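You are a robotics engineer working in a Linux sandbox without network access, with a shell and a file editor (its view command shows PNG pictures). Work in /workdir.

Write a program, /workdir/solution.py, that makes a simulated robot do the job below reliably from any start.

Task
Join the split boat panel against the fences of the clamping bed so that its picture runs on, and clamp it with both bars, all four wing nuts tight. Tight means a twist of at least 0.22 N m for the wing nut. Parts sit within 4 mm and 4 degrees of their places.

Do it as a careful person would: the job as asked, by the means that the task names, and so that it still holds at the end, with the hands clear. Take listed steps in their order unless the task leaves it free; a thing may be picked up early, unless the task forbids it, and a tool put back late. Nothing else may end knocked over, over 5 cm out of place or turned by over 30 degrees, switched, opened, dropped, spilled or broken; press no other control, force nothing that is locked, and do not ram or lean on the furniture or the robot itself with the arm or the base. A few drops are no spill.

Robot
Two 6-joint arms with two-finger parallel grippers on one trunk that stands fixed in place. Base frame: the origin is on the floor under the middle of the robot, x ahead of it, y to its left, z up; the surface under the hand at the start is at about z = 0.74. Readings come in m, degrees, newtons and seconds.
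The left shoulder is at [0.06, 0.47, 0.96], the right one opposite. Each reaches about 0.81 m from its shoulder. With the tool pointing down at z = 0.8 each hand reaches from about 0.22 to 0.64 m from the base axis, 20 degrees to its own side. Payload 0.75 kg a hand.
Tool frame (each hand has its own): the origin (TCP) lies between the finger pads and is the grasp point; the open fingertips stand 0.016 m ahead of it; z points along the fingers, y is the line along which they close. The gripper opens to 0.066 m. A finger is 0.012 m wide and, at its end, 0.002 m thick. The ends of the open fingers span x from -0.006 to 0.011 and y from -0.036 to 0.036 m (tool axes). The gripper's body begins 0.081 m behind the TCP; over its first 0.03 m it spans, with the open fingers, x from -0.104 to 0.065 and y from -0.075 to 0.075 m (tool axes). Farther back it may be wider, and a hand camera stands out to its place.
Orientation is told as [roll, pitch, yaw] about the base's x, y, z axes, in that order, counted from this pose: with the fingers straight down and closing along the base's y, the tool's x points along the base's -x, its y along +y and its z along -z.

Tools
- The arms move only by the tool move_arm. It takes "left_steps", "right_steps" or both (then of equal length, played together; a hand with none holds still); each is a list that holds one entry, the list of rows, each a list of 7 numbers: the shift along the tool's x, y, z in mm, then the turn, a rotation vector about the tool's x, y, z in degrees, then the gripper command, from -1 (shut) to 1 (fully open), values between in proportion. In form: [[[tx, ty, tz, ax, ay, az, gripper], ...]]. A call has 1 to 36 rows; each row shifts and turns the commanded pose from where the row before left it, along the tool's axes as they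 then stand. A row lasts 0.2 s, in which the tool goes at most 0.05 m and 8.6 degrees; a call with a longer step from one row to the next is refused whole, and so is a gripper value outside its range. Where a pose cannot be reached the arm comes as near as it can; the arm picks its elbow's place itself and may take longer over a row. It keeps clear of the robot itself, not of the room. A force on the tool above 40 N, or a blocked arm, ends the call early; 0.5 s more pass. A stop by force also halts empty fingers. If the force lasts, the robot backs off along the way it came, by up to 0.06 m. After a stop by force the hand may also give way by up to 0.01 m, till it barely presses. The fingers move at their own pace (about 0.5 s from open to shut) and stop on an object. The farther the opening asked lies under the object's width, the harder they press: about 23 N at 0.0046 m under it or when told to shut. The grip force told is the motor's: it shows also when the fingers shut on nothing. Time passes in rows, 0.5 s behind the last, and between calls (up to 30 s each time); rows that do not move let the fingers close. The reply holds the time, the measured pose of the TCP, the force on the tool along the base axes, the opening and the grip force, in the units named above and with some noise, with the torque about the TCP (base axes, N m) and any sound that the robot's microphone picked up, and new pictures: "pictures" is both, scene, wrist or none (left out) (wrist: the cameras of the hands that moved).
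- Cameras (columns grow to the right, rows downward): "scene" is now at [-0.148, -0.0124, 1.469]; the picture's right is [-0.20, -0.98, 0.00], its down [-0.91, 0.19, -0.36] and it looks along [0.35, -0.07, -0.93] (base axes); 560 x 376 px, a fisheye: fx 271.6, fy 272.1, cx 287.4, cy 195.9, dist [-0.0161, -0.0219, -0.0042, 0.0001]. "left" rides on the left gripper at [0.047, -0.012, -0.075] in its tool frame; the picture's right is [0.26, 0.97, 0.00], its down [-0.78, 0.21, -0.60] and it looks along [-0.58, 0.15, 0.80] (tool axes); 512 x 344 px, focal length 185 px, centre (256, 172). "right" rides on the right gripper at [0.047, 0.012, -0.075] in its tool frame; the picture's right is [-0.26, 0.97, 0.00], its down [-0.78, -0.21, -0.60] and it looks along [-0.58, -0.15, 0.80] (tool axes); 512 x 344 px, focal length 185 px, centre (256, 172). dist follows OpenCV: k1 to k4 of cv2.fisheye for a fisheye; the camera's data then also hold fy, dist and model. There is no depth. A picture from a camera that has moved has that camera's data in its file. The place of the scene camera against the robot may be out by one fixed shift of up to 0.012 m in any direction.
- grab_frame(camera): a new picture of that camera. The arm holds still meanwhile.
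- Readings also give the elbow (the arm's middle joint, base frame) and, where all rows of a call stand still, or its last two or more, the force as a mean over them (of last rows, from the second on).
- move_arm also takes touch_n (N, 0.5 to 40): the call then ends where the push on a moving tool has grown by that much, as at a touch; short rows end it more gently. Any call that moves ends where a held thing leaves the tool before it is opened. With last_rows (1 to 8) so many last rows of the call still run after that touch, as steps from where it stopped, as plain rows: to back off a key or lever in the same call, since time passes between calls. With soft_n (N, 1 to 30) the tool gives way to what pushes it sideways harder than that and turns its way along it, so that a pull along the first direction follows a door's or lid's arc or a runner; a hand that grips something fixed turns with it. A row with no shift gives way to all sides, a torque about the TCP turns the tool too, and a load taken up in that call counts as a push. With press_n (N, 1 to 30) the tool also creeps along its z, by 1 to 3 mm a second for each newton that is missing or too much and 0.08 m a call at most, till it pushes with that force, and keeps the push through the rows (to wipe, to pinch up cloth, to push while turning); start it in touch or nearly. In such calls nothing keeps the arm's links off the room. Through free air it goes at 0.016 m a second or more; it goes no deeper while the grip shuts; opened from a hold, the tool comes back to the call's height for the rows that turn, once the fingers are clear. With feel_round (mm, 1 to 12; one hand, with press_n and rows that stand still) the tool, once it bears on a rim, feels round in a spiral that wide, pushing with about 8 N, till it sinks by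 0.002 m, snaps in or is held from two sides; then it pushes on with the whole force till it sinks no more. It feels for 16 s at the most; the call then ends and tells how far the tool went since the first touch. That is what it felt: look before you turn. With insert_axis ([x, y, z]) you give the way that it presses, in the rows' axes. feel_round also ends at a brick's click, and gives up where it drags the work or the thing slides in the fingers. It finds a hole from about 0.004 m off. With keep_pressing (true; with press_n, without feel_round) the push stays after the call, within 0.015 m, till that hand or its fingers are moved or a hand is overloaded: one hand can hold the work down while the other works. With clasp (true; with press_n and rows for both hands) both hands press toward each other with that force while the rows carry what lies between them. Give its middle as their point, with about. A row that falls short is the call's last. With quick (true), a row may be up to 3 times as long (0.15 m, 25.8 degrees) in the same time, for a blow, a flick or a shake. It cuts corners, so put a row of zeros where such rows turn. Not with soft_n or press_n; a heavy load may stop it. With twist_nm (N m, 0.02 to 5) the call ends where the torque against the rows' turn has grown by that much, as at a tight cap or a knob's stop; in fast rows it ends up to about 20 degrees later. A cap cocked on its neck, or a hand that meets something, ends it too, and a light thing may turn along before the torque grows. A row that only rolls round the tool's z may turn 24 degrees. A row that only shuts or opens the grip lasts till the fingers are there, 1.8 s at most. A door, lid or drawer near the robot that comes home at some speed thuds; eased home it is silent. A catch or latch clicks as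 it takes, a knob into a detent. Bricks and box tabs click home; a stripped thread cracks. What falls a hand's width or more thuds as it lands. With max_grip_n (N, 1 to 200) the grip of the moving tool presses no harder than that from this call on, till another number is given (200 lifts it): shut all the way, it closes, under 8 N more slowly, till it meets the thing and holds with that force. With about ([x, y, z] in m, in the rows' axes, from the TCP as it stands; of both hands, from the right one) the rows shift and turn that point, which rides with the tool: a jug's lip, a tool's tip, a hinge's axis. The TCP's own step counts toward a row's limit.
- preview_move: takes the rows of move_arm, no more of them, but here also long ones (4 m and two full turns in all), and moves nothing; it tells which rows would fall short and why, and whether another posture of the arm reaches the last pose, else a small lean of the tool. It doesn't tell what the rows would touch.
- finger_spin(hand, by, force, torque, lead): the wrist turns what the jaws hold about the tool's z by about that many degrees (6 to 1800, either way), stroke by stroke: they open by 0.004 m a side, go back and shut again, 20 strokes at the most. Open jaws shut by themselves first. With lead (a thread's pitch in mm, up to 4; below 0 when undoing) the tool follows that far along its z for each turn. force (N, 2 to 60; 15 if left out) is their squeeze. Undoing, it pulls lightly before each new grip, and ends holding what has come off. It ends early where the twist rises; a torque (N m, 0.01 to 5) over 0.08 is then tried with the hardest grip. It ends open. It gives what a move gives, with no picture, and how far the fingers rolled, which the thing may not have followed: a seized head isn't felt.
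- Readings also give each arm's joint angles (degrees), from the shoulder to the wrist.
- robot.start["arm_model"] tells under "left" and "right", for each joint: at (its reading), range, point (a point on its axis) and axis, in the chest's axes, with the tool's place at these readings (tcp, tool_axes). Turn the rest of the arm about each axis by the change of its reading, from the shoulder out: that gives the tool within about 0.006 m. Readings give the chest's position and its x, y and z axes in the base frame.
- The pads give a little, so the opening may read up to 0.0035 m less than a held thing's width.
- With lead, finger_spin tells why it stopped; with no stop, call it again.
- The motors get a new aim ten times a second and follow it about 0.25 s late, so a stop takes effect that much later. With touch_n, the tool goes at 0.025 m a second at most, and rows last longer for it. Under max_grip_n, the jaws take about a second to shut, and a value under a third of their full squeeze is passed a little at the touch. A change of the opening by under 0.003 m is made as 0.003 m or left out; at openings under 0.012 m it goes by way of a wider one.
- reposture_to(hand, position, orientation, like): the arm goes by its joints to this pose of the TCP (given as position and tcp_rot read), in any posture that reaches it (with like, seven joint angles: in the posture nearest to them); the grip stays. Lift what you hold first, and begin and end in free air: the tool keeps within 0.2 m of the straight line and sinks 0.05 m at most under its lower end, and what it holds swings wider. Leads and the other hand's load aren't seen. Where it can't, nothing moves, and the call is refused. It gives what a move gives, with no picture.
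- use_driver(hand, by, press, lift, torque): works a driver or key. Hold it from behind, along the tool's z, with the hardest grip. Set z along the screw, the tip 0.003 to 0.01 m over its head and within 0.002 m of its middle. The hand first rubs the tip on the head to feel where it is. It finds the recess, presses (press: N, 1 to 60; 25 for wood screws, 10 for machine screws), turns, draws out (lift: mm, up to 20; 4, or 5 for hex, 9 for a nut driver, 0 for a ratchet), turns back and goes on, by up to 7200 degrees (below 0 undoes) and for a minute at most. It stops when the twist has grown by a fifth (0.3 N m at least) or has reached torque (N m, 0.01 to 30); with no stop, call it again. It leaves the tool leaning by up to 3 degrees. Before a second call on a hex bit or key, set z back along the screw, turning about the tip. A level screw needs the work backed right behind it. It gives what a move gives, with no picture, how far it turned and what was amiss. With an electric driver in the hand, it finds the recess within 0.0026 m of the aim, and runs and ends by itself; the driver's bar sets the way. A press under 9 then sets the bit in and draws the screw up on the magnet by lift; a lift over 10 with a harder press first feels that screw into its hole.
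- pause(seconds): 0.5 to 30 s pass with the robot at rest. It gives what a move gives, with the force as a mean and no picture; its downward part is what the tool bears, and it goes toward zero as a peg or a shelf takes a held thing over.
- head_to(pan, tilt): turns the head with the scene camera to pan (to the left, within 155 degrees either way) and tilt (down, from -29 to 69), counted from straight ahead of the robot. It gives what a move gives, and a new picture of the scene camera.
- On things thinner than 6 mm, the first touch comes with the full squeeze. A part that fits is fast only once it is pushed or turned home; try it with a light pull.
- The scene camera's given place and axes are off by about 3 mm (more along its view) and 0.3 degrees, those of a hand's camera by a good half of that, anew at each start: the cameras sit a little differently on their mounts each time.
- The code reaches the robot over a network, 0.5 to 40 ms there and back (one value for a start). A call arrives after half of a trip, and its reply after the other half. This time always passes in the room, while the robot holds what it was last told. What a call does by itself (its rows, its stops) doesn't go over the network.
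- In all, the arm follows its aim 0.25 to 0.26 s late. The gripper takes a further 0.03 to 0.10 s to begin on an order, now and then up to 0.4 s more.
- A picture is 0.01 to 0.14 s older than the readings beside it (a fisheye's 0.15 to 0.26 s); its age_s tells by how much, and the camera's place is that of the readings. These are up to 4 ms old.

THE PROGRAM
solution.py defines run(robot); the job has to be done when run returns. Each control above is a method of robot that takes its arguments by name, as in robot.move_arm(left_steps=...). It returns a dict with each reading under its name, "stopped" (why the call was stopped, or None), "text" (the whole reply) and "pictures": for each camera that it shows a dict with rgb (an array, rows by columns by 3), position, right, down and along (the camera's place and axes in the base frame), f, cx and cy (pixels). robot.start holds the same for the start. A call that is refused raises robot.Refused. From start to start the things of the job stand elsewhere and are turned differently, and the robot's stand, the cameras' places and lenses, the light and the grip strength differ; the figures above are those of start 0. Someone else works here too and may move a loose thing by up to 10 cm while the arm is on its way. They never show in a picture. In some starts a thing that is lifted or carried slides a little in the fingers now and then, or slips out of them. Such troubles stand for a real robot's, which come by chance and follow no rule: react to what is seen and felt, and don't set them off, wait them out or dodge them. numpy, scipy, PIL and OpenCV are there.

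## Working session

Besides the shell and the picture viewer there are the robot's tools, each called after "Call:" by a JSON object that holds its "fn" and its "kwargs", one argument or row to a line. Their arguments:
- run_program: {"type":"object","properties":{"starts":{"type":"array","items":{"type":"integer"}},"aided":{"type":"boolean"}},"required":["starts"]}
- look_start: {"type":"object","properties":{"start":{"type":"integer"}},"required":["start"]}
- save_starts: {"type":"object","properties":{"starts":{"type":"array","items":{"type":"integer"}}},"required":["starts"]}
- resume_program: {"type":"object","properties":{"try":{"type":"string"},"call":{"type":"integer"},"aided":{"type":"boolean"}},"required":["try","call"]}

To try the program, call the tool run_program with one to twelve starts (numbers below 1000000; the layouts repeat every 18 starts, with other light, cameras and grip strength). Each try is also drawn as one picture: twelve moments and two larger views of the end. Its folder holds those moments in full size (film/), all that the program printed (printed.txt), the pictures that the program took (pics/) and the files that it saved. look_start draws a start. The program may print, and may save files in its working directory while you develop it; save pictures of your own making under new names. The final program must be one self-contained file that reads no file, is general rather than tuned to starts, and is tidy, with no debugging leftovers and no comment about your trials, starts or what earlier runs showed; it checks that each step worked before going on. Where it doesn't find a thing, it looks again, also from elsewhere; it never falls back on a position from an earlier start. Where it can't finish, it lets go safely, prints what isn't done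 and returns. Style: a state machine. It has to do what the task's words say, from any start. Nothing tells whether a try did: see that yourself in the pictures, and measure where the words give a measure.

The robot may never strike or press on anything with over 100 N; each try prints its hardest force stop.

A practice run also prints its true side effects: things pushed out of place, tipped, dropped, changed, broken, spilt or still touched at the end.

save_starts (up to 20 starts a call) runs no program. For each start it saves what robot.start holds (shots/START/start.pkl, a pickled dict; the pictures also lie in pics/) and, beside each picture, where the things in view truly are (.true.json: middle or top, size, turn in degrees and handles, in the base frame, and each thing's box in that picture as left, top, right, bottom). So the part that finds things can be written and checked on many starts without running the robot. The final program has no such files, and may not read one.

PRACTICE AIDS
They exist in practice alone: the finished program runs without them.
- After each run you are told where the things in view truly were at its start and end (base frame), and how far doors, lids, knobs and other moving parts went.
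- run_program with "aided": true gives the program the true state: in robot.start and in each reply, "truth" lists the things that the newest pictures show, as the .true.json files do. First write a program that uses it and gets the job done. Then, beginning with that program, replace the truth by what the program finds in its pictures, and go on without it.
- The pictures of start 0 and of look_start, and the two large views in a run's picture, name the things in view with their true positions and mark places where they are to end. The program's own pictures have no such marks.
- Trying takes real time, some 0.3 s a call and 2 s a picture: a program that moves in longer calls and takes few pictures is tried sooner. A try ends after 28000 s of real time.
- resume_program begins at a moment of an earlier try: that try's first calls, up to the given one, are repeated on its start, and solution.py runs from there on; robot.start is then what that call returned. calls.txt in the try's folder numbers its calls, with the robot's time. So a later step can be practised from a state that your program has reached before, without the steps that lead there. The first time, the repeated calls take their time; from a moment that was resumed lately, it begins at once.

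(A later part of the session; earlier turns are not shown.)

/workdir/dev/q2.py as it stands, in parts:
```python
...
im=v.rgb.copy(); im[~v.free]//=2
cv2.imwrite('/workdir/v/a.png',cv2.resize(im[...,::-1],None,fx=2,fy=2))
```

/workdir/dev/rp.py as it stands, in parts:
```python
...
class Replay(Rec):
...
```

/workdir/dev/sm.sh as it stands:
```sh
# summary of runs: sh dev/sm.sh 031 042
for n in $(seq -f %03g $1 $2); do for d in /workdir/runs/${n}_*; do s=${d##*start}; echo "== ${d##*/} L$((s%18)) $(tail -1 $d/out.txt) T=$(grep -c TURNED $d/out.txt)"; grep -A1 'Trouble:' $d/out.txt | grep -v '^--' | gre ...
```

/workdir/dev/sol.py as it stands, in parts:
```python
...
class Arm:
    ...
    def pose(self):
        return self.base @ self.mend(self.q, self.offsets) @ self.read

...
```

Call:
{"fn": "run_program", "kwargs": {
  "starts": [54,55,57,58,59,61,62,63,65,66,68,69],
  "aided": true
}}

```text
start 54: the program ran to its end; ended at 1059 s after 609 calls; force stops 0; side effects: none; picture: runs/031_start54/film.png
truly, at the start (base frame, m): sun piece middle [0.474, -0.244, 0.762], turned 92.0 degrees; red sail piece middle [0.478, 0.266, 0.762], turned -90.0 degrees; white sail piece middle [0.478, -0.15, 0.762], turned -90.0 degrees; sprig piece middle [0.478, 0.352, 0.762], turned -90.0 degrees; clamping bar middle [0.318, 0.215, 0.762], turned -90.0 degrees; clamping bar middle [0.318, -0.105, 0.762], turned -90.0 degrees; wing nut middle [0.594, 0.426, 0.761], turned 48.0 degrees; wing nut middle [0.425, 0.469, 0.749], turned -86.0 degrees; wing nut middle [0.421, -0.339, 0.761], turned 8.0 degrees; clamp work board middle [0.443, 0.055, 0.749], turned -90.0 degrees; clamping bed middle [0.473, 0.055, 0.786], turned -90.0 degrees
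truly, at the end (base frame, m): sun piece middle [0.439, 0.118, 0.782], turned -90.0 degrees; red sail piece middle [0.439, 0.081, 0.782], turned -90.0 degrees; white sail piece middle [0.438, 0.038, 0.782], turned -90.0 degrees; sprig piece middle [0.438, -0.001, 0.782], turned -90.0 degrees; clamping bar middle [0.494, 0.058, 0.802], turned 90.0 degrees; clamping bar middle [0.384, 0.059, 0.802], turned -91.0 degrees; wing nut middle [0.384, 0.174, 0.824], turned -53.0 degrees; wing nut middle [0.383, -0.056, 0.824], turned -114.0 degrees; wing nut middle [0.421, 0.475, 0.749], turned -93.0 degrees; wing nut middle [0.387, -0.337, 0.761], turned 8.0 degrees; blue work t-shirt middle [0.482, 0.603, 0.784], its own corners (two of the hem, then the upper outer ends) [[0.576, 0.611, 0.744], [0.471, 0.584, 0.742], [0.562, 0.731, 0.752], [0.551, 0.543, 0.741]], the middle of its top edge [0.372, 0.634, 0.744], 12% lying open; clamping bed middle [0.439, 0.058, 0.786], turned -90.0 degrees; clamp work board middle [0.41, 0.058, 0.749], turned -90.0 degrees; clamp leaflet middle [0.736, 0.15, 0.873], turned -91.0 degrees

start 55: the program ran to its end; ended at 1501 s after 840 calls; force stops 0; side effects: none; picture: runs/031_start55/film.png
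truly, at the start (base frame, m): sun piece middle [0.478, -0.283, 0.762], turned -90.0 degrees; red sail piece middle [0.491, 0.189, 0.762], turned -87.0 degrees; white sail piece middle [0.478, -0.2, 0.762], turned -90.0 degrees; sprig piece middle [0.478, 0.302, 0.762], turned -90.0 degrees; clamping bar middle [0.318, 0.165, 0.762], turned -90.0 degrees; clamping bar middle [0.31, -0.134, 0.762], turned 83.0 degrees; wing nut middle [0.543, 0.39, 0.761], turned -70.0 degrees; wing nut middle [0.498, -0.376, 0.761], turned 170.0 degrees; wing nut middle [0.457, 0.387, 0.761], turned 77.0 degrees; wing nut middle [0.336, -0.329, 0.761], turned -153.0 degrees; clamping bed middle [0.473, 0.005, 0.786], turned -90.0 degrees; clamp work board middle [0.443, 0.005, 0.749], turned -90.0 degrees; blue work t-shirt middle [0.482, 0.553, 0.784], its own corners (two of the hem, then the upper outer ends) [[0.576, 0.561, 0.744], [0.471, 0.534, 0.742], [0.563, 0.681, 0.752], [0.551, 0.493, 0.741]], the middle of its top edge [0.372, 0.584, 0.744], 12% lying open; clamp leaflet middle [0.751, -0.025, 0.873], turned -96.0 degrees
truly, at the end (base frame, m): sun piece middle [0.472, 0.066, 0.782], turned -90.0 degrees; red sail piece middle [0.473, 0.029, 0.782], turned -90.0 degrees; white sail piece middle [0.473, -0.014, 0.782], turned -90.0 degrees; sprig piece middle [0.472, -0.053, 0.782], turned -90.0 degrees; clamping bar middle [0.527, 0.006, 0.802], turned 90.0 degrees; clamping bar middle [0.417, 0.006, 0.802], turned -90.0 degrees; wing nut middle [0.418, 0.121, 0.824], turned 140.0 degrees; wing nut middle [0.528, 0.121, 0.824], turned 16.0 degrees; wing nut middle [0.527, -0.109, 0.824], turned -55.0 degrees; blue work t-shirt middle [0.482, 0.553, 0.784], its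 own corners (two of the hem, then the upper outer ends) [[0.576, 0.561, 0.744], [0.471, 0.534, 0.742], [0.563, 0.681, 0.752], [0.551, 0.493, 0.741]], the middle of its top edge [0.372, 0.584, 0.744], 12% lying open

start 57: the program ran to its end; ended at 1276 s after 761 calls; force stops 1, the hardest at 40 N; side effects: none; picture: runs/031_start57/film.png
truly, at the start (base frame, m): sun piece middle [0.528, -0.334, 0.762], turned -90.0 degrees; red sail piece middle [0.518, 0.179, 0.762], turned -84.0 degrees; white sail piece middle [0.528, -0.25, 0.762], turned -90.0 degrees; sprig piece middle [0.528, 0.252, 0.762], turned -90.0 degrees; clamping bar middle [0.314, 0.164, 0.753], turned -89.0 degrees; clamping bar middle [0.368, -0.205, 0.762], turned -90.0 degrees; wing nut middle [0.527, 0.318, 0.761], turned 57.0 degrees; wing nut middle [0.583, -0.398, 0.761], turned -63.0 degrees; wing nut middle [0.455, 0.339, 0.761], turned -100.0 degrees; wing nut middle [0.391, -0.437, 0.761], turned 23.0 degrees; clamp work board middle [0.493, -0.045, 0.749], turned -90.0 degrees; clamping bed middle [0.523, -0.045, 0.786], turned -90.0 degrees
truly, at the end (base frame, m): sun piece middle [0.46, 0.015, 0.782], turned -91.0 degrees; red sail piece middle [0.459, -0.022, 0.782], turned -91.0 degrees; white sail piece middle [0.457, -0.066, 0.782], turned -91.0 degrees; sprig piece middle [0.456, -0.105, 0.782], turned -91.0 degrees; clamping bar middle [0.403, -0.043, 0.802], turned -92.0 degrees; clamping bar middle [0.514, -0.047, 0.802], turned 88.0 degrees; wing nut middle [0.406, 0.072, 0.824], turned 176.0 degrees; wing nut middle [0.399, -0.158, 0.824], turned -129.0 degrees; wing nut middle [0.516, 0.068, 0.831], turned 104.0 degrees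; wing nut middle [0.315, -0.432, 0.761], turned 22.0 degrees; clamping bed middle [0.458, -0.045, 0.786], turned -92.0 degrees; clamp work board middle [0.429, -0.043, 0.749], turned -92.0 degrees; blue work t-shirt middle [0.532, 0.502, 0.784], its own corners (two of the hem, then the upper outer ends) [[0.626, 0.51, 0.744], [0.522, 0.483, 0.742], [0.613, 0.631, 0.752], [0.601, 0.443, 0.741]], the middle of its top edge [0.422, 0.534, 0.744], 12% lying open; clamp leaflet middle [0.784, -0.037, 0.873], turned -86.0 degrees

start 58: the program ran to its end; ended at 1171 s after 664 calls; force stops 0; side effects: none; picture: runs/031_start58/film.png
truly, at the start (base frame, m): sun piece middle [0.407, -0.391, 0.762], turned -3.0 degrees; red sail piece middle [0.428, 0.166, 0.762], turned -90.0 degrees; white sail piece middle [0.428, -0.25, 0.762], turned -90.0 degrees; sprig piece middle [0.428, 0.252, 0.762], turned -90.0 degrees; clamping bar middle [0.238, 0.171, 0.761], turned 108.0 degrees; clamping bar middle [0.268, -0.205, 0.762], turned -90.0 degrees; wing nut middle [0.483, 0.321, 0.761], turned 44.0 degrees; wing nut middle [0.504, -0.391, 0.761], turned 51.0 degrees; wing nut middle [0.297, 0.364, 0.75], turned -39.0 degrees; wing nut middle [0.329, -0.463, 0.747], turned -20.0 degrees; clamping bed middle [0.423, -0.045, 0.786], turned -90.0 degrees; clamp work board middle [0.393, -0.045, 0.749], turned -90.0 degrees
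truly, at the end (base frame, m): sun piece middle [0.428, 0.008, 0.786], turned -92.0 degrees; red sail piece middle [0.427, -0.029, 0.786], turned -92.0 degrees; white sail piece middle [0.425, -0.072, 0.786], turned -92.0 degrees; sprig piece middle [0.423, -0.111, 0.786], turned -92.0 degrees; clamping bar middle [0.236, 0.168, 0.761], turned 108.0 degrees; clamping bar middle [0.482, -0.054, 0.823], turned 89.0 degrees; wing nut middle [0.482, 0.318, 0.761], turned 44.0 degrees; wing nut middle [0.503, -0.394, 0.761], turned 51.0 degrees; wing nut middle [0.297, 0.364, 0.75], turned -40.0 degrees; wing nut middle [0.329, -0.463, 0.747], turned -19.0 degrees; clamping bed middle [0.425, -0.053, 0.79], turned -92.0 degrees; clamp work board middle [0.392, -0.048, 0.749], turned -90.0 degrees; blue work t-shirt middle [0.432, 0.502, 0.784], its own corners (two of the hem, then the upper outer ends) [[0.526, 0.51, 0.744], [0.422, 0.483, 0.742], [0.513, 0.631, 0.752], [0.501, 0.443, 0.741]], the middle of its top edge [0.322, 0.534, 0.744], 12% lying open; clamp leaflet middle [0.686, 0.038, 0.873], turned -83.0 degrees; folded work t-shirt middle [0.413, 0.846, 0.769], turned -89.0 degrees

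start 59: the program ran to its end; ended at 1576 s after 918 calls; force stops 0; side effects: none; picture: runs/031_start59/film.png
truly, at the start (base frame, m): sun piece middle [0.528, -0.433, 0.762], turned -90.0 degrees; red sail piece middle [0.528, 0.066, 0.762], turned -90.0 degrees; white sail piece middle [0.528, -0.35, 0.762], turned -90.0 degrees; sprig piece middle [0.528, 0.152, 0.762], turned -90.0 degrees; clamping bar middle [0.368, 0.015, 0.762], turned -90.0 degrees; clamping bar middle [0.368, -0.305, 0.762], turned -90.0 degrees; wing nut middle [0.592, 0.239, 0.761], turned -5.0 degrees; wing nut middle [0.393, 0.198, 0.761], turned 128.0 degrees; wing nut middle [0.44, -0.506, 0.761], turned -177.0 degrees; clamping bed middle [0.523, -0.145, 0.786], turned -90.0 degrees; clamp work board middle [0.493, -0.145, 0.749], turned -90.0 degrees; clamp leaflet middle [0.774, -0.136, 0.873], turned -90.0 degrees; blue work t-shirt middle [0.532, 0.402, 0.784], its own corners (two of the hem, then the upper outer ends) [[0.626, 0.41, 0.744], [0.522, 0.383, 0.742], [0.613, 0.531, 0.752], [0.601, 0.343, 0.741]], the middle of its top edge [0.422, 0.434, 0.744], 12% lying open
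truly, at the end (base frame, m): sun piece middle [0.517, -0.085, 0.782], turned -89.0 degrees; red sail piece middle [0.518, -0.122, 0.782], turned -89.0 degrees; white sail piece middle [0.518, -0.166, 0.782], turned -89.0 degrees; sprig piece middle [0.519, -0.205, 0.782], turned -89.0 degrees; clamping bar middle [0.463, -0.147, 0.802], turned 90.0 degrees; clamping bar middle [0.573, -0.145, 0.802], turned 91.0 degrees; wing nut middle [0.462, -0.032, 0.824], turned 35.0 degrees; wing nut middle [0.572, -0.03, 0.824], turned 32.0 degrees; wing nut middle [0.464, -0.261, 0.824], turned 63.0 degrees; wing nut middle [0.574, -0.26, 0.824], turned 47.0 degrees; blue work t-shirt middle [0.532, 0.402, 0.784], its own corners (two of the hem, then the upper outer ends) [[0.626, 0.41, 0.744], [0.522, 0.383, 0.742], [0.613, 0.531, 0.752], [0.601, 0.343, 0.741]], the middle of its top edge [0.422, 0.434, 0.744], 12% lying open; folded work t-shirt middle [0.513, 0.746, 0.769], turned -89.0 degrees; folded work t-shirt middle [0.53, 0.751, 0.749], turned -91.0 degrees; clamp work board middle [0.487, -0.145, 0.749], turned -89.0 degrees; clamping bed middle [0.518, -0.146, 0.786], turned -89.0 degrees

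start 61: the program ran to its end; ended at 1730 s after 1110 calls; force stops 0; side effects: none; picture: runs/031_start61/film.png
truly, at the start (base frame, m): sun piece middle [0.528, -0.283, 0.762], turned -90.0 degrees; red sail piece middle [0.528, 0.216, 0.762], turned -90.0 degrees; white sail piece middle [0.528, -0.2, 0.762], turned -90.0 degrees; sprig piece middle [0.528, 0.302, 0.762], turned -90.0 degrees; clamping bar middle [0.314, 0.161, 0.753], turned 91.0 degrees; clamping bar middle [0.368, -0.155, 0.762], turned -90.0 degrees; wing nut middle [0.627, 0.359, 0.761], turned 106.0 degrees; wing nut middle [0.657, -0.371, 0.75], turned -149.0 degrees; wing nut middle [0.416, 0.399, 0.761], turned -48.0 degrees; wing nut middle [0.431, -0.379, 0.761], turned 111.0 degrees; clamp work board middle [0.493, 0.005, 0.749], turned -90.0 degrees; clamping bed middle [0.523, 0.005, 0.786], turned -90.0 degrees; blue work t-shirt middle [0.532, 0.552, 0.784], its own corners (two of the hem, then the upper outer ends) [[0.626, 0.56, 0.744], [0.522, 0.533, 0.742], [0.613, 0.681, 0.752], [0.601, 0.493, 0.741]], the middle of its top edge [0.422, 0.584, 0.744], 12% lying open
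truly, at the end (base frame, m): sun piece middle [0.512, 0.061, 0.782], turned -92.0 degrees; red sail piece middle [0.511, 0.024, 0.782], turned -92.0 degrees; white sail piece middle [0.51, -0.02, 0.782], turned -92.0 degrees; sprig piece middle [0.508, -0.059, 0.782], turned -92.0 degrees; clamping bar middle [0.566, -0.001, 0.802], turned -92.0 degrees; clamping bar middle [0.456, 0.002, 0.802], turned 88.0 degrees; wing nut middle [0.569, 0.113, 0.824], turned -41.0 degrees; wing nut middle [0.459, 0.117, 0.825], turned -11.0 degrees; wing nut middle [0.451, -0.113, 0.824], turned -56.0 degrees; blue work t-shirt middle [0.532, 0.552, 0.784], its own corners (two of the hem, then the upper outer ends) [[0.626, 0.56, 0.744], [0.522, 0.533, 0.742], [0.613, 0.681, 0.752], [0.601, 0.493, 0.741]], the middle of its top edge [0.422, 0.584, 0.744], 12% lying open

start 62: the program ran to its end; ended at 1089 s after 650 calls; force stops 0; side effects: none; picture: runs/031_start62/film.png
truly, at the start (base frame, m): sun piece middle [0.632, -0.458, 0.758], turned 97.0 degrees; red sail piece middle [0.528, 0.166, 0.762], turned -90.0 degrees; white sail piece middle [0.528, -0.25, 0.762], turned -90.0 degrees; sprig piece middle [0.528, 0.252, 0.762], turned -90.0 degrees; clamping bar middle [0.354, 0.09, 0.762], turned -80.0 degrees; clamping bar middle [0.346, -0.248, 0.762], turned 95.0 degrees; wing nut middle [0.604, 0.317, 0.761], turned 150.0 degrees; wing nut middle [0.593, -0.386, 0.761], turned -178.0 degrees; wing nut middle [0.505, 0.323, 0.761], turned 167.0 degrees; wing nut middle [0.406, -0.361, 0.761], turned 30.0 degrees; clamp work board middle [0.493, -0.045, 0.749], turned -90.0 degrees; clamping bed middle [0.523, -0.045, 0.786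], turned -90.0 degrees; blue work t-shirt middle [0.532, 0.502, 0.784], its own corners (two of the hem, then the upper outer ends) [[0.626, 0.51, 0.744], [0.522, 0.483, 0.742], [0.613, 0.631, 0.752], [0.601, 0.443, 0.741]], the middle of its top edge [0.422, 0.534, 0.744], 12% lying open
truly, at the end (base frame, m): sun piece middle [0.632, -0.458, 0.758], turned 97.0 degrees; red sail piece middle [0.528, 0.166, 0.762], turned -90.0 degrees; white sail piece middle [0.528, -0.25, 0.762], turned -90.0 degrees; sprig piece middle [0.528, 0.252, 0.762], turned -90.0 degrees; clamping bar middle [0.354, 0.09, 0.762], turned -80.0 degrees; clamping bar middle [0.346, -0.248, 0.762], turned 95.0 degrees; wing nut middle [0.604, 0.317, 0.761], turned 150.0 degrees; wing nut middle [0.505, 0.323, 0.761], turned 167.0 degrees; wing nut middle [0.406, -0.361, 0.761], turned 30.0 degrees; blue work t-shirt middle [0.532, 0.502, 0.784], its own corners (two of the hem, then the upper outer ends) [[0.626, 0.51, 0.744], [0.522, 0.483, 0.742], [0.613, 0.631, 0.752], [0.601, 0.443, 0.741]], the middle of its top edge [0.422, 0.534, 0.744], 12% lying open

start 63: the program ran to its end; ended at 757 s after 440 calls; force stops 0; side effects: none; picture: runs/031_start63/film.png
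truly, at the start (base frame, m): sun piece middle [0.628, -0.384, 0.762], turned -90.0 degrees; red sail piece middle [0.628, 0.116, 0.762], turned -90.0 degrees; white sail piece middle [0.628, -0.3, 0.762], turned -90.0 degrees; sprig piece middle [0.688, 0.23, 0.762], turned -84.0 degrees; clamping bar middle [0.458, 0.042, 0.762], turned 78.0 degrees; clamping bar middle [0.468, -0.255, 0.762], turned -90.0 degrees; wing nut middle [0.718, 0.334, 0.749], turned 180.0 degrees; wing nut middle [0.488, -0.459, 0.761], turned -105.0 degrees; clamp work board middle [0.593, -0.095, 0.749], turned -90.0 degrees; clamping bed middle [0.623, -0.095, 0.786], turned -90.0 degrees; blue work t-shirt middle [0.632, 0.452, 0.784], its own corners (two of the hem, then the upper outer ends) [[0.726, 0.46, 0.744], [0.622, 0.433, 0.742], [0.713, 0.581, 0.752], [0.701, 0.393, 0.741]], the middle of its top edge [0.522, 0.484, 0.744], 12% lying open
truly, at the end (base frame, m): sun piece middle [0.479, -0.036, 0.782], turned -91.0 degrees; red sail piece middle [0.479, -0.073, 0.782], turned -91.0 degrees; white sail piece middle [0.479, -0.117, 0.782], turned -91.0 degrees; sprig piece middle [0.478, -0.156, 0.782], turned -91.0 degrees; clamping bar middle [0.535, -0.098, 0.802], turned 89.0 degrees; clamping bar middle [0.422, -0.096, 0.802], turned 89.0 degrees; wing nut middle [0.718, 0.334, 0.749], turned 180.0 degrees; wing nut middle [0.474, -0.453, 0.761], turned 36.0 degrees; wing nut middle [0.543, 0.325, 0.749], turned -138.0 degrees; wing nut middle [0.344, -0.46, 0.761], turned -105.0 degrees; blue work t-shirt middle [0.632, 0.452, 0.784], its own corners (two of the hem, then the upper outer ends) [[0.726, 0.46, 0.744], [0.622, 0.433, 0.742], [0.713, 0.581, 0.752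], [0.701, 0.393, 0.741]], the middle of its top edge [0.522, 0.484, 0.744], 12% lying open; clamping bed middle [0.478, -0.097, 0.786], turned -91.0 degrees; clamp work board middle [0.45, -0.097, 0.749], turned -91.0 degrees

start 65: the program ran to its end; ended at 958 s after 627 calls; force stops 1, the hardest at 40 N; side effects: clamp bar1 is still touched; clamp bar2 is still touched; picture: runs/031_start65/film.png
truly, at the start (base frame, m): sun piece middle [0.578, -0.283, 0.762], turned -90.0 degrees; red sail piece middle [0.596, 0.201, 0.762], turned 88.0 degrees; white sail piece middle [0.569, -0.204, 0.762], turned 85.0 degrees; sprig piece middle [0.578, 0.302, 0.762], turned -90.0 degrees; clamping bar middle [0.397, 0.14, 0.762], turned -90.0 degrees; clamping bar middle [0.418, -0.155, 0.762], turned -90.0 degrees; wing nut middle [0.613, 0.389, 0.761], turned 138.0 degrees; wing nut middle [0.622, -0.35, 0.761], turned -37.0 degrees; wing nut middle [0.542, 0.381, 0.761], turned 115.0 degrees; blue work t-shirt middle [0.582, 0.552, 0.784], its own corners (two of the hem, then the upper outer ends) [[0.676, 0.56, 0.744], [0.572, 0.533, 0.742], [0.663, 0.681, 0.752], [0.651, 0.493, 0.741]], the middle of its top edge [0.472, 0.584, 0.744], 12% lying open; clamp work board middle [0.543, 0.005, 0.749], turned -90.0 degrees; clamping bed middle [0.573, 0.005, 0.786], turned -90.0 degrees
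truly, at the end (base frame, m): sun piece middle [0.571, 0.063, 0.782], turned -90.0 degrees; red sail piece middle [0.572, 0.026, 0.782], turned -90.0 degrees; white sail piece middle [0.572, -0.017, 0.782], turned -90.0 degrees; sprig piece middle [0.572, -0.056, 0.782], turned -90.0 degrees; clamping bar middle [0.623, 0.002, 0.827], turned 89.0 degrees; clamping bar middle [0.586, -0.047, 0.813], turned 104.0 degrees; wing nut middle [0.542, 0.38, 0.761], turned 115.0 degrees; clamping bed middle [0.572, 0.003, 0.786], turned -90.0 degrees; clamp work board middle [0.543, 0.004, 0.749], turned -90.0 degrees; clamp leaflet middle [0.818, -0.012, 0.873], turned -94.0 degrees; blue work t-shirt middle [0.582, 0.552, 0.784], its own corners (two of the hem, then the upper outer ends) [[0.676, 0.56, 0.744], [0.572, 0.533, 0.742], [0.663, 0.681, 0.752], [0.651, 0.493, 0.741]], the middle of its top edge [0.472, 0.584, 0.744], 12% lying open

start 66: the program ran to its end; ended at 1288 s after 732 calls; force stops 0; side effects: none; picture: runs/031_start66/film.png
truly, at the start (base frame, m): sun piece middle [0.478, -0.383, 0.762], turned -90.0 degrees; red sail piece middle [0.478, 0.116, 0.762], turned -90.0 degrees; white sail piece middle [0.444, -0.309, 0.762], turned -99.0 degrees; sprig piece middle [0.583, 0.195, 0.762], turned 80.0 degrees; clamping bar middle [0.318, 0.065, 0.762], turned -90.0 degrees; clamping bar middle [0.267, -0.314, 0.753], turned -90.0 degrees; wing nut middle [0.589, 0.27, 0.761], turned 126.0 degrees; wing nut middle [0.431, 0.242, 0.761], turned 72.0 degrees; wing nut middle [0.451, -0.502, 0.75], turned 158.0 degrees; clamping bed middle [0.473, -0.095, 0.786], turned -90.0 degrees; clamp work board middle [0.443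, -0.095, 0.749], turned -90.0 degrees; clamp leaflet middle [0.72, -0.131, 0.873], turned -92.0 degrees
truly, at the end (base frame, m): sun piece middle [0.475, -0.034, 0.782], turned -90.0 degrees; red sail piece middle [0.475, -0.071, 0.782], turned -90.0 degrees; white sail piece middle [0.475, -0.114, 0.782], turned -90.0 degrees; sprig piece middle [0.475, -0.153, 0.782], turned -90.0 degrees; clamping bar middle [0.531, -0.094, 0.802], turned -90.0 degrees; clamping bar middle [0.42, -0.094, 0.804], turned -90.0 degrees; wing nut middle [0.59, 0.27, 0.761], turned 126.0 degrees; blue work t-shirt middle [0.482, 0.452, 0.784], its own corners (two of the hem, then the upper outer ends) [[0.576, 0.46, 0.744], [0.472, 0.433, 0.742], [0.563, 0.581, 0.752], [0.551, 0.393, 0.741]], the middle of its top edge [0.372, 0.484, 0.744], 12% lying open; folded work t-shirt middle [0.463, 0.796, 0.769], turned -89.0 degrees; folded work t-shirt middle [0.48, 0.801, 0.749], turned -91.0 degrees

start 68: the program ran to its end; ended at 523 s after 277 calls; force stops 0; side effects: none; picture: runs/031_start68/film.png
truly, at the start (base frame, m): sun piece middle [0.528, -0.333, 0.762], turned -90.0 degrees; red sail piece middle [0.537, 0.146, 0.762], turned -91.0 degrees; white sail piece middle [0.528, -0.25, 0.762], turned -90.0 degrees; sprig piece middle [0.535, 0.222, 0.762], turned 93.0 degrees; clamping bar middle [0.314, 0.175, 0.753], turned 90.0 degrees; clamping bar middle [0.339, -0.253, 0.761], turned 76.0 degrees; wing nut middle [0.531, 0.338, 0.761], turned 101.0 degrees; wing nut middle [0.514, -0.437, 0.761], turned 21.0 degrees; wing nut middle [0.415, 0.347, 0.761], turned -48.0 degrees; wing nut middle [0.463, -0.41, 0.764], turned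 -90.0 degrees; clamp work board middle [0.493, -0.045, 0.749], turned -90.0 degrees; clamping bed middle [0.523, -0.045, 0.786], turned -90.0 degrees; blue work t-shirt middle [0.532, 0.502, 0.784], its own corners (two of the hem, then the upper outer ends) [[0.626, 0.51, 0.744], [0.522, 0.483, 0.742], [0.613, 0.631, 0.752], [0.601, 0.443, 0.741]], the middle of its top edge [0.422, 0.534, 0.744], 12% lying open
truly, at the end (base frame, m): sun piece middle [0.523, 0.016, 0.782], turned -90.0 degrees; red sail piece middle [0.524, -0.021, 0.782], turned -90.0 degrees; white sail piece middle [0.524, -0.064, 0.782], turned -90.0 degrees; sprig piece middle [0.524, -0.104, 0.782], turned -90.0 degrees; clamping bar middle [0.314, 0.175, 0.753], turned 90.0 degrees; clamping bar middle [0.578, -0.045, 0.802], turned -90.0 degrees; wing nut middle [0.514, -0.437, 0.761], turned 21.0 degrees; wing nut middle [0.415, 0.347, 0.761], turned -48.0 degrees; wing nut middle [0.463, -0.41, 0.764], turned -90.0 degrees; blue work t-shirt middle [0.532, 0.502, 0.784], its own corners (two of the hem, then the upper outer ends) [[0.626, 0.51, 0.744], [0.522, 0.483, 0.742], [0.613, 0.631, 0.752], [0.601, 0.443, 0.741]], the middle of its top edge [0.422, 0.534, 0.744], 12% lying open; folded work t-shirt middle [0.513, 0.846, 0.769], turned -89.0 degrees

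start 69: the program ran to its end; ended at 508 s after 289 calls; force stops 0; side effects: none; picture: runs/031_start69/film.png
truly, at the start (base frame, m): sun piece middle [0.585, -0.505, 0.762], turned 4.0 degrees; red sail piece middle [0.478, 0.066, 0.762], turned -90.0 degrees; white sail piece middle [0.421, -0.395, 0.762], turned 23.0 degrees; sprig piece middle [0.576, 0.172, 0.762], turned -108.0 degrees; clamping bar middle [0.319, 0.087, 0.762], turned 91.0 degrees; clamping bar middle [0.318, -0.305, 0.762], turned -90.0 degrees; wing nut middle [0.475, 0.27, 0.75], turned -169.0 degrees; wing nut middle [0.532, -0.367, 0.761], turned 41.0 degrees; wing nut middle [0.401, 0.218, 0.761], turned -31.0 degrees; wing nut middle [0.412, -0.535, 0.761], turned -179.0 degrees; clamping bed middle [0.473, -0.145, 0.786], turned -90.0 degrees; clamp work board middle [0.443, -0.145, 0.749], turned -90.0 degrees; clamp leaflet middle [0.742, -0.125, 0.873], turned -82.0 degrees
truly, at the end (base frame, m): sun piece middle [0.474, -0.083, 0.782], turned -90.0 degrees; red sail piece middle [0.475, -0.12, 0.782], turned -90.0 degrees; white sail piece middle [0.475, -0.163, 0.782], turned -90.0 degrees; sprig piece middle [0.475, -0.203, 0.782], turned -90.0 degrees; clamping bar middle [0.42, -0.143, 0.802], turned -90.0 degrees; clamping bar middle [0.528, -0.145, 0.803], turned 90.0 degrees; wing nut middle [0.532, -0.367, 0.761], turned 41.0 degrees; wing nut middle [0.497, -0.022, 0.784], turned 157.0 degrees; wing nut middle [0.412, -0.535, 0.761], turned -179.0 degrees; clamping bed middle [0.474, -0.144, 0.786], turned -90.0 degrees; clamp work board middle [0.444, -0.145, 0.749], turned -90.0 degrees
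```

```bash
cd /workdir; sh dev/sm.sh 31 42
```

```text
== 031_start54 L0 real 2279 cpu 115 T=4
   188 324 Trouble: the sun piece is not where it was.
   573 969 Trouble: neither arm can bring the wing nut to its place.
   579 988 Trouble: neither arm can bring the wing nut to its place.
   585 999 Trouble: neither arm can bring the wing nut to its place.
   591 1018 Trouble: neither arm can bring the wing nut to its place.
   597 1029 Trouble: neither arm can bring the wing nut to its place.
   603 1048 Trouble: neither arm can bring the wing nut to its place.
   609 1059 Trouble: neither arm can bring the wing nut to its place.
RuntimeError: dev cap
== 031_start55 L1 real 3292 cpu 121 T=8
   116 227 Trouble: the right arm was held up on its way.
   520 942 Trouble: the left arm cannot go that way.
   539 974 Trouble: neither arm can bring the wing nut to its place.
   545 985 Trouble: neither arm can bring the wing nut to its place.
   551 996 Trouble: neither arm can bring the wing nut to its place.
   557 1007 Trouble: neither arm can bring the wing nut to its place.
   563 1019 Trouble: neither arm can bring the wing nut to its place.
The panel is joined and clamped.
 840  1501 END
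== 031_start57 L3 real 2774 cpu 132 T=4
   206 386 Trouble: the right arm cannot go that way.
   664 1104 Trouble: the left hand is held up.
   750 1253 Trouble: the right arm was held up on its way.
   751 1254 Trouble: the right arm was held up on its way.
   752 1256 Trouble: the right arm was held up on its way.
   753 1258 Trouble: the right arm was held up on its way.
   759 1269 Trouble: the right arm was held up on its way.
   761 1276 Trouble: the right arm was held up on its way.
RuntimeError: dev cap
== 031_start58 L4 real 2419 cpu 284 T=0
   187 350 Trouble: the right hand is held up.
   268 467 Trouble: the bed is not where it should be.
   297 530 Trouble: the clamping bar is not where it was.
   299 533 Trouble: the bed is not where it should be.
   641 1120 Trouble: the clamping bar is not where it was.
   643 1123 Trouble: the bed is not where it should be.
   661 1167 Trouble: the right hand is held up.
   664 1171 Trouble: the bed is not where it should be.
RuntimeError: dev cap
== 031_start59 L5 real 3524 cpu 124 T=8
   174 304 Trouble: the right hand is held up.
   175 312 Trouble: the right arm was held up on its way.
   193 348 Trouble: the bed is not where it should be.
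   657 1124 Trouble: the bed is not where it should be.
   675 1158 Trouble: neither arm can bring the wing nut to its place.
The panel is joined and clamped.
 918  1576 END
== 031_start61 L7 real 3993 cpu 124 T=8
   1088 1691 Trouble: the right hand is held up.
The panel is joined and clamped.
1110  1730 END
== 031_start62 L8 real 2019 cpu 157 T=0
   132 244 Trouble: the sun piece is not to be seen.
   206 372 Trouble: the sun piece is not to be seen.
   280 493 Trouble: the sun piece is not to be seen.
   354 611 Trouble: the sun piece is not to be seen.
   428 731 Trouble: the sun piece is not to be seen.
   502 850 Trouble: the sun piece is not to be seen.
   576 970 Trouble: the sun piece is not to be seen.
   650 1089 Trouble: the sun piece is not to be seen.
RuntimeError: dev cap
== 031_start63 L9 real 1656 cpu 103 T=0
   62 139 Trouble: the sun piece is not where it was.
   267 456 Trouble: the right arm was held up on its way.
   398 641 Trouble: the bed is not where it should be.
   408 661 Trouble: neither arm can bring the wing nut to its place.
   416 685 Trouble: neither arm can bring the wing nut to its place.
   424 709 Trouble: neither arm can bring the wing nut to its place.
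   432 733 Trouble: neither arm can bring the wing nut to its place.
   440 757 Trouble: neither arm can bring the wing nut to its place.
RuntimeError: dev cap
== 031_start65 L11 real 2229 cpu 143 T=0
   155 284 Trouble: the fingers did not close on the white sail piece as they should.
   286 505 Trouble: the right hand is held up.
   290 512 Trouble: the right hand is held up.
   308 561 Trouble: the clamping bar is not where it was.
   434 713 Trouble: the bar does not go over its studs.
   514 822 Trouble: the right hand is held up.
   515 824 Trouble: the right arm was held up on its way.
   627 958 Trouble: the right arm cannot go that way.
RuntimeError: dev cap
== 031_start66 L12 real 2625 cpu 163 T=1
   194 368 Trouble: the clamping bar is not where it was.
   298 564 Trouble: neither arm can bring the wing nut to its place.
   323 614 Trouble: neither arm can bring the wing nut to its place.
   348 660 Trouble: neither arm can bring the wing nut to its place.
   509 958 Trouble: a wing nut is no longer on its stud.
   584 1070 Trouble: the wing nut is not to be seen.
   658 1179 Trouble: the wing nut is not to be seen.
   732 1288 Trouble: the wing nut is not to be seen.
RuntimeError: dev cap
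== 031_start68 L14 real 1113 cpu 74 T=0
   73 149 Trouble: the right hand is held up.
   256 468 Trouble: the clamping bar is not where it was.
   271 507 Trouble: the left arm was held up on its way.
   273 511 Trouble: the left arm was held up on its way.
   274 515 Trouble: the left arm was held up on its way.
   275 518 Trouble: the left arm was held up on its way.
   276 520 Trouble: the left arm was held up on its way.
   277 523 Trouble: the left arm was held up on its way.
RuntimeError: dev cap
== 031_start69 L15 real 1153 cpu 74 T=0
   274 479 Trouble: the left hand is held up.
   279 489 Trouble: the left hand is held up.
   284 497 Trouble: the left arm was held up on its way.
   285 499 Trouble: the left arm was held up on its way.
   286 501 Trouble: the left arm was held up on its way.
   287 503 Trouble: the left arm was held up on its way.
   288 506 Trouble: the left arm was held up on its way.
   289 508 Trouble: the left arm was held up on its way.
RuntimeError: dev capdev/sm.sh: line 2: /workdir/runs/032_*: arithmetic syntax error: operand expected (error token is "/workdir/runs/032_*")
```

```bash
cd /workdir; cat > dev/lg.sh <<'EOF'
# sh dev/lg.sh RUN a b [width]
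awk -v a=$2 -v b=$3 '{n=($1=="#")?$2:$1} n+0>0{c=n+0} c>=a&&c<=b' /workdir/runs/$1/out.txt | grep -v ' roll [-]*[12][0-9][0-9] ' | uniq | sed 's/; the commanded pose.*//; s/  */ /g' | cut -c1-${4:-190}
EOF
sed -i 's/for n in $(seq -f %03g $1 $2); do/for n in $(seq -f %03g $1 ${2:-$1}); do/' dev/sm.sh
sh dev/lg.sh 031_start58 176 199; echo ...; sh dev/lg.sh 031_start58 245 300; cat dev/q1.py
```

```text
 176 316 register [ 0.51 0.24 0.22 -0.19 0.06 0.04] s0.76 n228
 176 316 track sun piece (0.2,64.5,30.0|0.0/0.0) s0.65 n86 TRUE (0,60,30|-90/0)
 176 316 track red sail piece (-0.3,22.0,30.0|-0.2/0.0) s0.69 n176 TRUE (1,23,30|-90/0)
 176 316 track white sail piece (-0.1,-20.5,30.0|0.1/0.0) s0.65 n166 TRUE (1,-20,30|-90/0)
 176 316 track sprig piece (-0.2,-60.7,30.0|0.3/0.0) s0.82 n162 TRUE (1,-59,30|-90/0)
 176 316 plan clamping bar (-155.7,-159.8,12.2|90.0/1.8) 4.5 r w26 10>9 (55.0,0.0,79.0|-90.0/0.0)
 176 316 plan clamping bar (-186.3,216.3,8.7|108.3/10.3) 5.2 r w26 18>20 (55.0,0.0,79.0|90.0/0.0)
 181 332 identify cla(-186.4,213.5,8.8|108.2/10.7)
 181 332 plan clamping bar (-155.7,-159.8,12.2|90.0/1.8) 4.4 r w26 10>9 (55.0,0.0,79.0|-90.0/0.0)
 181 332 plan clamping bar (-186.4,213.5,8.8|108.2/10.7) 5.0 r w26 19>20 (55.0,0.0,79.0|90.0/0.0)
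 184 348 track clamping bar (-184.4,215.4,9.4|107.9/10.8) s0.36 n83 TRUE (-186,215,9|108/12) (-155,-161,10|-90/0)
 185 349 settle [-0.63 -0.79 -0.29] 0.2
Trouble: the right hand is held up.
 187 350 recover s0.36 n83
 190 354 bench moved (-0.4,-0.0,0.1|0.1/0.1) s0.67 n246 now [427.88 -45.74] [0.423, -0.044, 0.786]
 190 354 plan clamping bar (-155.7,-159.8,12.2|90.0/1.8) 4.4 r w26 10>9 (55.0,0.0,79.0|-90.0/0.0)
 190 354 plan clamping bar (-183.8,215.5,9.4|107.9/10.8) 5.1 r w26 18>20 (55.0,0.0,79.0|90.0/0.0)
 195 367 identify cla?
 195 367 plan clamping bar (-155.7,-159.8,12.2|90.0/1.8) 4.4 r w26 10>9 (55.0,0.0,79.0|-90.0/0.0)
...
 245 443 dip from [56.92 1. 70.3 ] asked 62.0 got [56.42 0.38 70.18] F [-4.8 -4.7 -7.8] w 25.2
 246 444 roll 1 -> 126.4 lead 1.3 tw 0.07 [56.01 -5.33 75.52] w 25.2
 247 445 roll -2 -> 125.5 lead 0.2 tw -0.13 [55.42 -5.98 75.1 ] w 25.2
 248 446 roll 1 -> 125.6 lead 1.1 tw 0.10 [55.43 -6.08 75.1 ] w 25.2
 249 448 guide asked (55.6,0.0,63.0|-90.0/0.0) got (57.1,1.3,81.6|-89.9/1.2) F [3.5 3.7 6. ] tw -0.08
 250 449 guide asked (55.0,0.0,91.0|-90.0/0.0) got (56.3,0.6,104.4|-89.8/1.4) F [ 0.6 1.2 -6.6] tw 0.02
 252 451 settle [0.16 0.31 1.59] 0.3
 253 451 register [ 1.36 -1.1 0.07 -0.26 0.18 0.07] s0.60 n175
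 254 451 register [-0.02 -0.82 -0.17 0.06 -0. -0.09] s0.50 n251
 254 451 grip change [ 7.24 1.54 -0.49 0.46 -4.67 -0.56] s0.31 n152 w 25.2 (55.0,7.6,89.2|-89.6/4.4) TRUE (-185,217,9|108/12) (56,0,84|90/4)
 258 457 aimed [-0.47 0.15 -1.62]
 259 458 dip from [54.8 1.37 75.75] asked 62.0 got [54.83 0.18 70.2 ] F [-3.9 3.3 2.9] w 25.2
 260 459 roll 1 -> 124.6 lead 0.7 tw -0.19 [ 52.99 -11.76 73.18] w 25.2
 261 460 roll -2 -> 124.5 lead -1.2 tw -0.49 [ 53.32 -11.66 72.68] w 25.2
 262 461 roll 1 -> 124.4 lead -0.1 tw -0.34 [ 53.29 -11.66 72.68] w 25.2
 263 463 guide asked (54.4,0.0,63.0|-90.0/0.0) got (55.1,0.8,72.4|-90.0/0.5) F [0.5 6.5 6.4] tw -0.27
 264 465 guide asked (55.0,0.0,91.0|-90.0/0.0) got (54.7,-3.1,81.0|-90.1/0.7) F [ 5.8 12.1 -11.7] tw -0.44
 267 467 settle [ 2.1 -2.82 0.02] 0.4
Trouble: the bed is not where it should be.
 268 467 recover s0.21 n49
 269 469 dip from [ 55.3 -13.26 82.06] asked 74.7 got [ 56.39 -13.45 81.89] F [-5.5 -3.9 2. ] w 25.4
 269 469 let go (58.0,-3.0,84.8|-89.3/0.3)
 274 476 bench moved (-1.9,-3.3,0.2|-0.1/0.0) s0.40 n188 now [426.13 -49.72] [0.425, -0.053, 0.79]
 280 485 identify cla(59.2,-49.6,74.8|89.1/83.7)
 280 485 plan clamping bar (59.2,-49.6,74.8|89.1/83.7) 12.0 r w20 9>53 (-35.0,-300.0,15.7|135.0/144.0) ; r w26 10>10 (55.0,0.0,79.0|90.0/0.0)
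 284 496 identify cla?
 290 507 identify cla(61.1,-6.3,70.7|89.1/7.2)
 290 507 plan clamping bar (61.1,-6.3,70.7|89.1/7.2) 4.6 r w26 13>20 (55.0,0.0,79.0|90.0/0.0)
 294 517 identify cla(60.7,-41.1,75.3|89.0/7.7)
 294 517 plan clamping bar (60.7,-41.1,75.3|89.0/7.7) 4.5 r w26 4>10 (55.0,0.0,79.0|90.0/0.0)
Trouble: the clamping bar is not where it was.
 297 530 recover s0.31 n71
Trouble: the bed is not where it should be.
 299 533 recover s0.28 n142
import pickle,sys,numpy as np
np.set_printoptions(precision=2,suppress=True,linewidth=200)
run,side,a,b=sys.argv[1],sys.argv[2],int(sys.argv[3]),int(sys.argv[4])
for n,name,kw,r in pickle.load(open('/workdir/runs/%s/log.pkl'%run,'rb'))[1]:
    if a<=n<=b and side+'_position' in r:
        rows=np.array(kw.get(side+'_steps',[[[0]*7]])[0])
        print(n,name,len(rows),rows[:,:6].sum(0),'g%.2f'%rows[-1,6],{k:v for k,v in kw.items() if 'steps' not in k},'|t',r['time_s'],np.array(r[side+'_position'])*1000,r[side+'_joint angles'],'F',r[side+'_contact_force'],'M',r[side+'_moment'],'w',r[side+'_width'],r[side+'_finger_force'],r.get('stopped'))
```

```bash
cd /workdir; sh dev/lg.sh 031_start58 199 245; cd dev; python3 q1.py 031_start58 right 184 187; cat > pv.py <<'EOF'
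# python3 pv.py RUN n1 n2 ... : montage of the pictures taken at these calls (a-b: all in the range)
import sys; from rp import *
run=sys.argv[1]; r=Replay(run); ns=[]
for a in sys.argv[2:]:
    ns+=[n for n in sorted(r.files) if int(a.split('-')[0])<=n<=int(a.split('-')[-1])]
ims=[]
for n in ns:
    im=cv2.imread(r.files[n])[::-1,::-1].copy(); cv2.putText(im,'%d %s'%(n,r.files[n].split('_')[-1][0]),(4,18),0,.6,(0,255,255),2); ims.append(im)
c=2 if len(ims)<=4 else 3
while len(ims)%c: ims.append(ims[0]*0)
cv2.imwrite('/workdir/v/a.png',np.vstack([np.hstack(ims[i:i+c]) for i in range(0,len(ims),c)])); print(ns)
EOF
python3 pv.py 031_start58 184 236-254 268
```

```text
 200 378 identify cla?
 206 386 identify cla(-156.6,-159.6,10.9|89.9/0.5)
 206 386 plan clamping bar (-156.6,-159.6,10.9|89.9/0.5) 4.4 r w26 10>9 (55.0,0.0,79.0|-90.0/0.0)
 210 395 identify cla(-156.2,-160.3,10.3|90.0/1.0)
 210 395 plan clamping bar (-156.2,-160.3,10.3|90.0/1.0) 4.4 r w26 9>9 (55.0,0.0,79.0|-90.0/0.0)
 212 404 track clamping bar (-156.1,-159.6,11.6|90.0/0.2) s0.90 n288 TRUE (-186,215,9|108/12) (-155,-161,10|-90/0)
 213 405 settle [-1.68 -0.73 -1.04] 0.6
 214 406 settle [-0.21 -0.13 0.04] 0.2
 218 415 register [-0.05 -0.11 0.21 -0.09 0.11 -0.06] s0.72 n180
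 218 415 grip change [-1.07 -0.23 0.1 -0.11 -0.14 0.2 ] s0.48 n98 w 25.2 (51.3,-3.3,87.5|-91.0/2.0) TRUE (-186,215,9|108/12) (51,-2,87|89/2)
 223 422 settle [-0.49 -0.31 -0.77] 0.2
 224 422 register [-0.04 0.17 -0.29 0. -0. 0.03] s0.71 n172
 225 422 register [-0.31 -0.11 -0.37 0.06 0.03 -0.21] s0.73 n401
 225 422 grip change [ 3.47 1.29 -3.33 0.11 -2.24 -0.64] s0.48 n177 w 25.2 (55.8,2.2,88.5|-89.2/2.2) TRUE (-186,215,9|108/12) (55,1,84|90/0)
 229 426 aimed [ 0.39 -0.35 -0.07]
 230 428 dip from [57.65 1.8 85.17] asked 62.0 got [55.33 0.4 70.47] F [3.9 5.2 4.6] w 25.2
 231 429 roll 1 -> 130.0 lead 1.2 tw 0.08 [53.86 -3.71 72.96] w 25.2
 232 430 roll -2 -> 128.9 lead 0.3 tw -0.12 [54.39 -4.34 72.05] w 25.2
 233 431 roll 1 -> 129.4 lead 0.8 tw 0.01 [54.47 -4.36 72.04] w 25.2
 234 433 guide asked (55.0,0.0,63.0|-90.0/0.0) got (54.5,1.8,69.7|-90.0/0.9) F [10. 8.6 11.8] tw -0.01
 235 435 guide asked (55.0,0.0,91.0|-90.0/0.0) got (49.2,-0.5,75.6|-90.3/1.2) F [ 1.8 5.9 -17.1] tw -0.21
 238 438 settle [ 1.29 -1.43 -2.22] 0.6
 239 438 register [ 0. 0.79 0.23 0.07 -0.03 0.05] s0.40 n70
 240 438 register [ 0.14 -0.93 0.34 0.05 -0.01 0.12] s0.46 n227
 240 438 grip change [ 1.65 -0.83 2.79 -0.82 -6.52 1.03] s0.38 n142 w 25.2 (55.5,0.1,79.9|-90.9/7.1) TRUE (-187,217,9|108/12) (54,-1,78|89/7)
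 244 442 aimed [-0.39 0.79 0.6 ]
 245 443 dip from [56.92 1. 70.3 ] asked 62.0 got [56.42 0.38 70.18] F [-4.8 -4.7 -7.8] w 25.2
185 move_arm 4 [-0.01  4.92 29.91  0.45  0.46  0.49] g0.39 {} |t 348.9 [242.6 140.2 787.8] [73.0, 58.6, 0.0, 48.5, 1.2, 54.5, 140.0] F [-5.8, -16.3, 3.6] M [-0.3, 0.03, 0.0] w 0.0461 0.1 None
186 move_arm 3 [ 0.66  0.74 18.03  0.01  0.13  0.34] g0.39 {} |t 349.8 [244.1 146.7 780. ] [72.9, 60.8, 0.0, 45.8, 1.8, 54.4, 139.5] F [-6.9, -19.6, 6.5] M [-0.08, 0.16, 0.11] w 0.0461 0.1 None
187 move_arm 2 [-1.41 -3.06  8.52 -0.02 -0.76 -0.11] g0.39 {} |t 350.5 [244.1 146.8 779.9] [72.9, 60.9, 0.0, 45.7, 1.8, 54.4, 139.5] F [-6.3, -18.9, 7.1] M [-0.09, 0.14, 0.13] w 0.0461 0.0 None
[184, 239, 240, 253, 254, 268]
```

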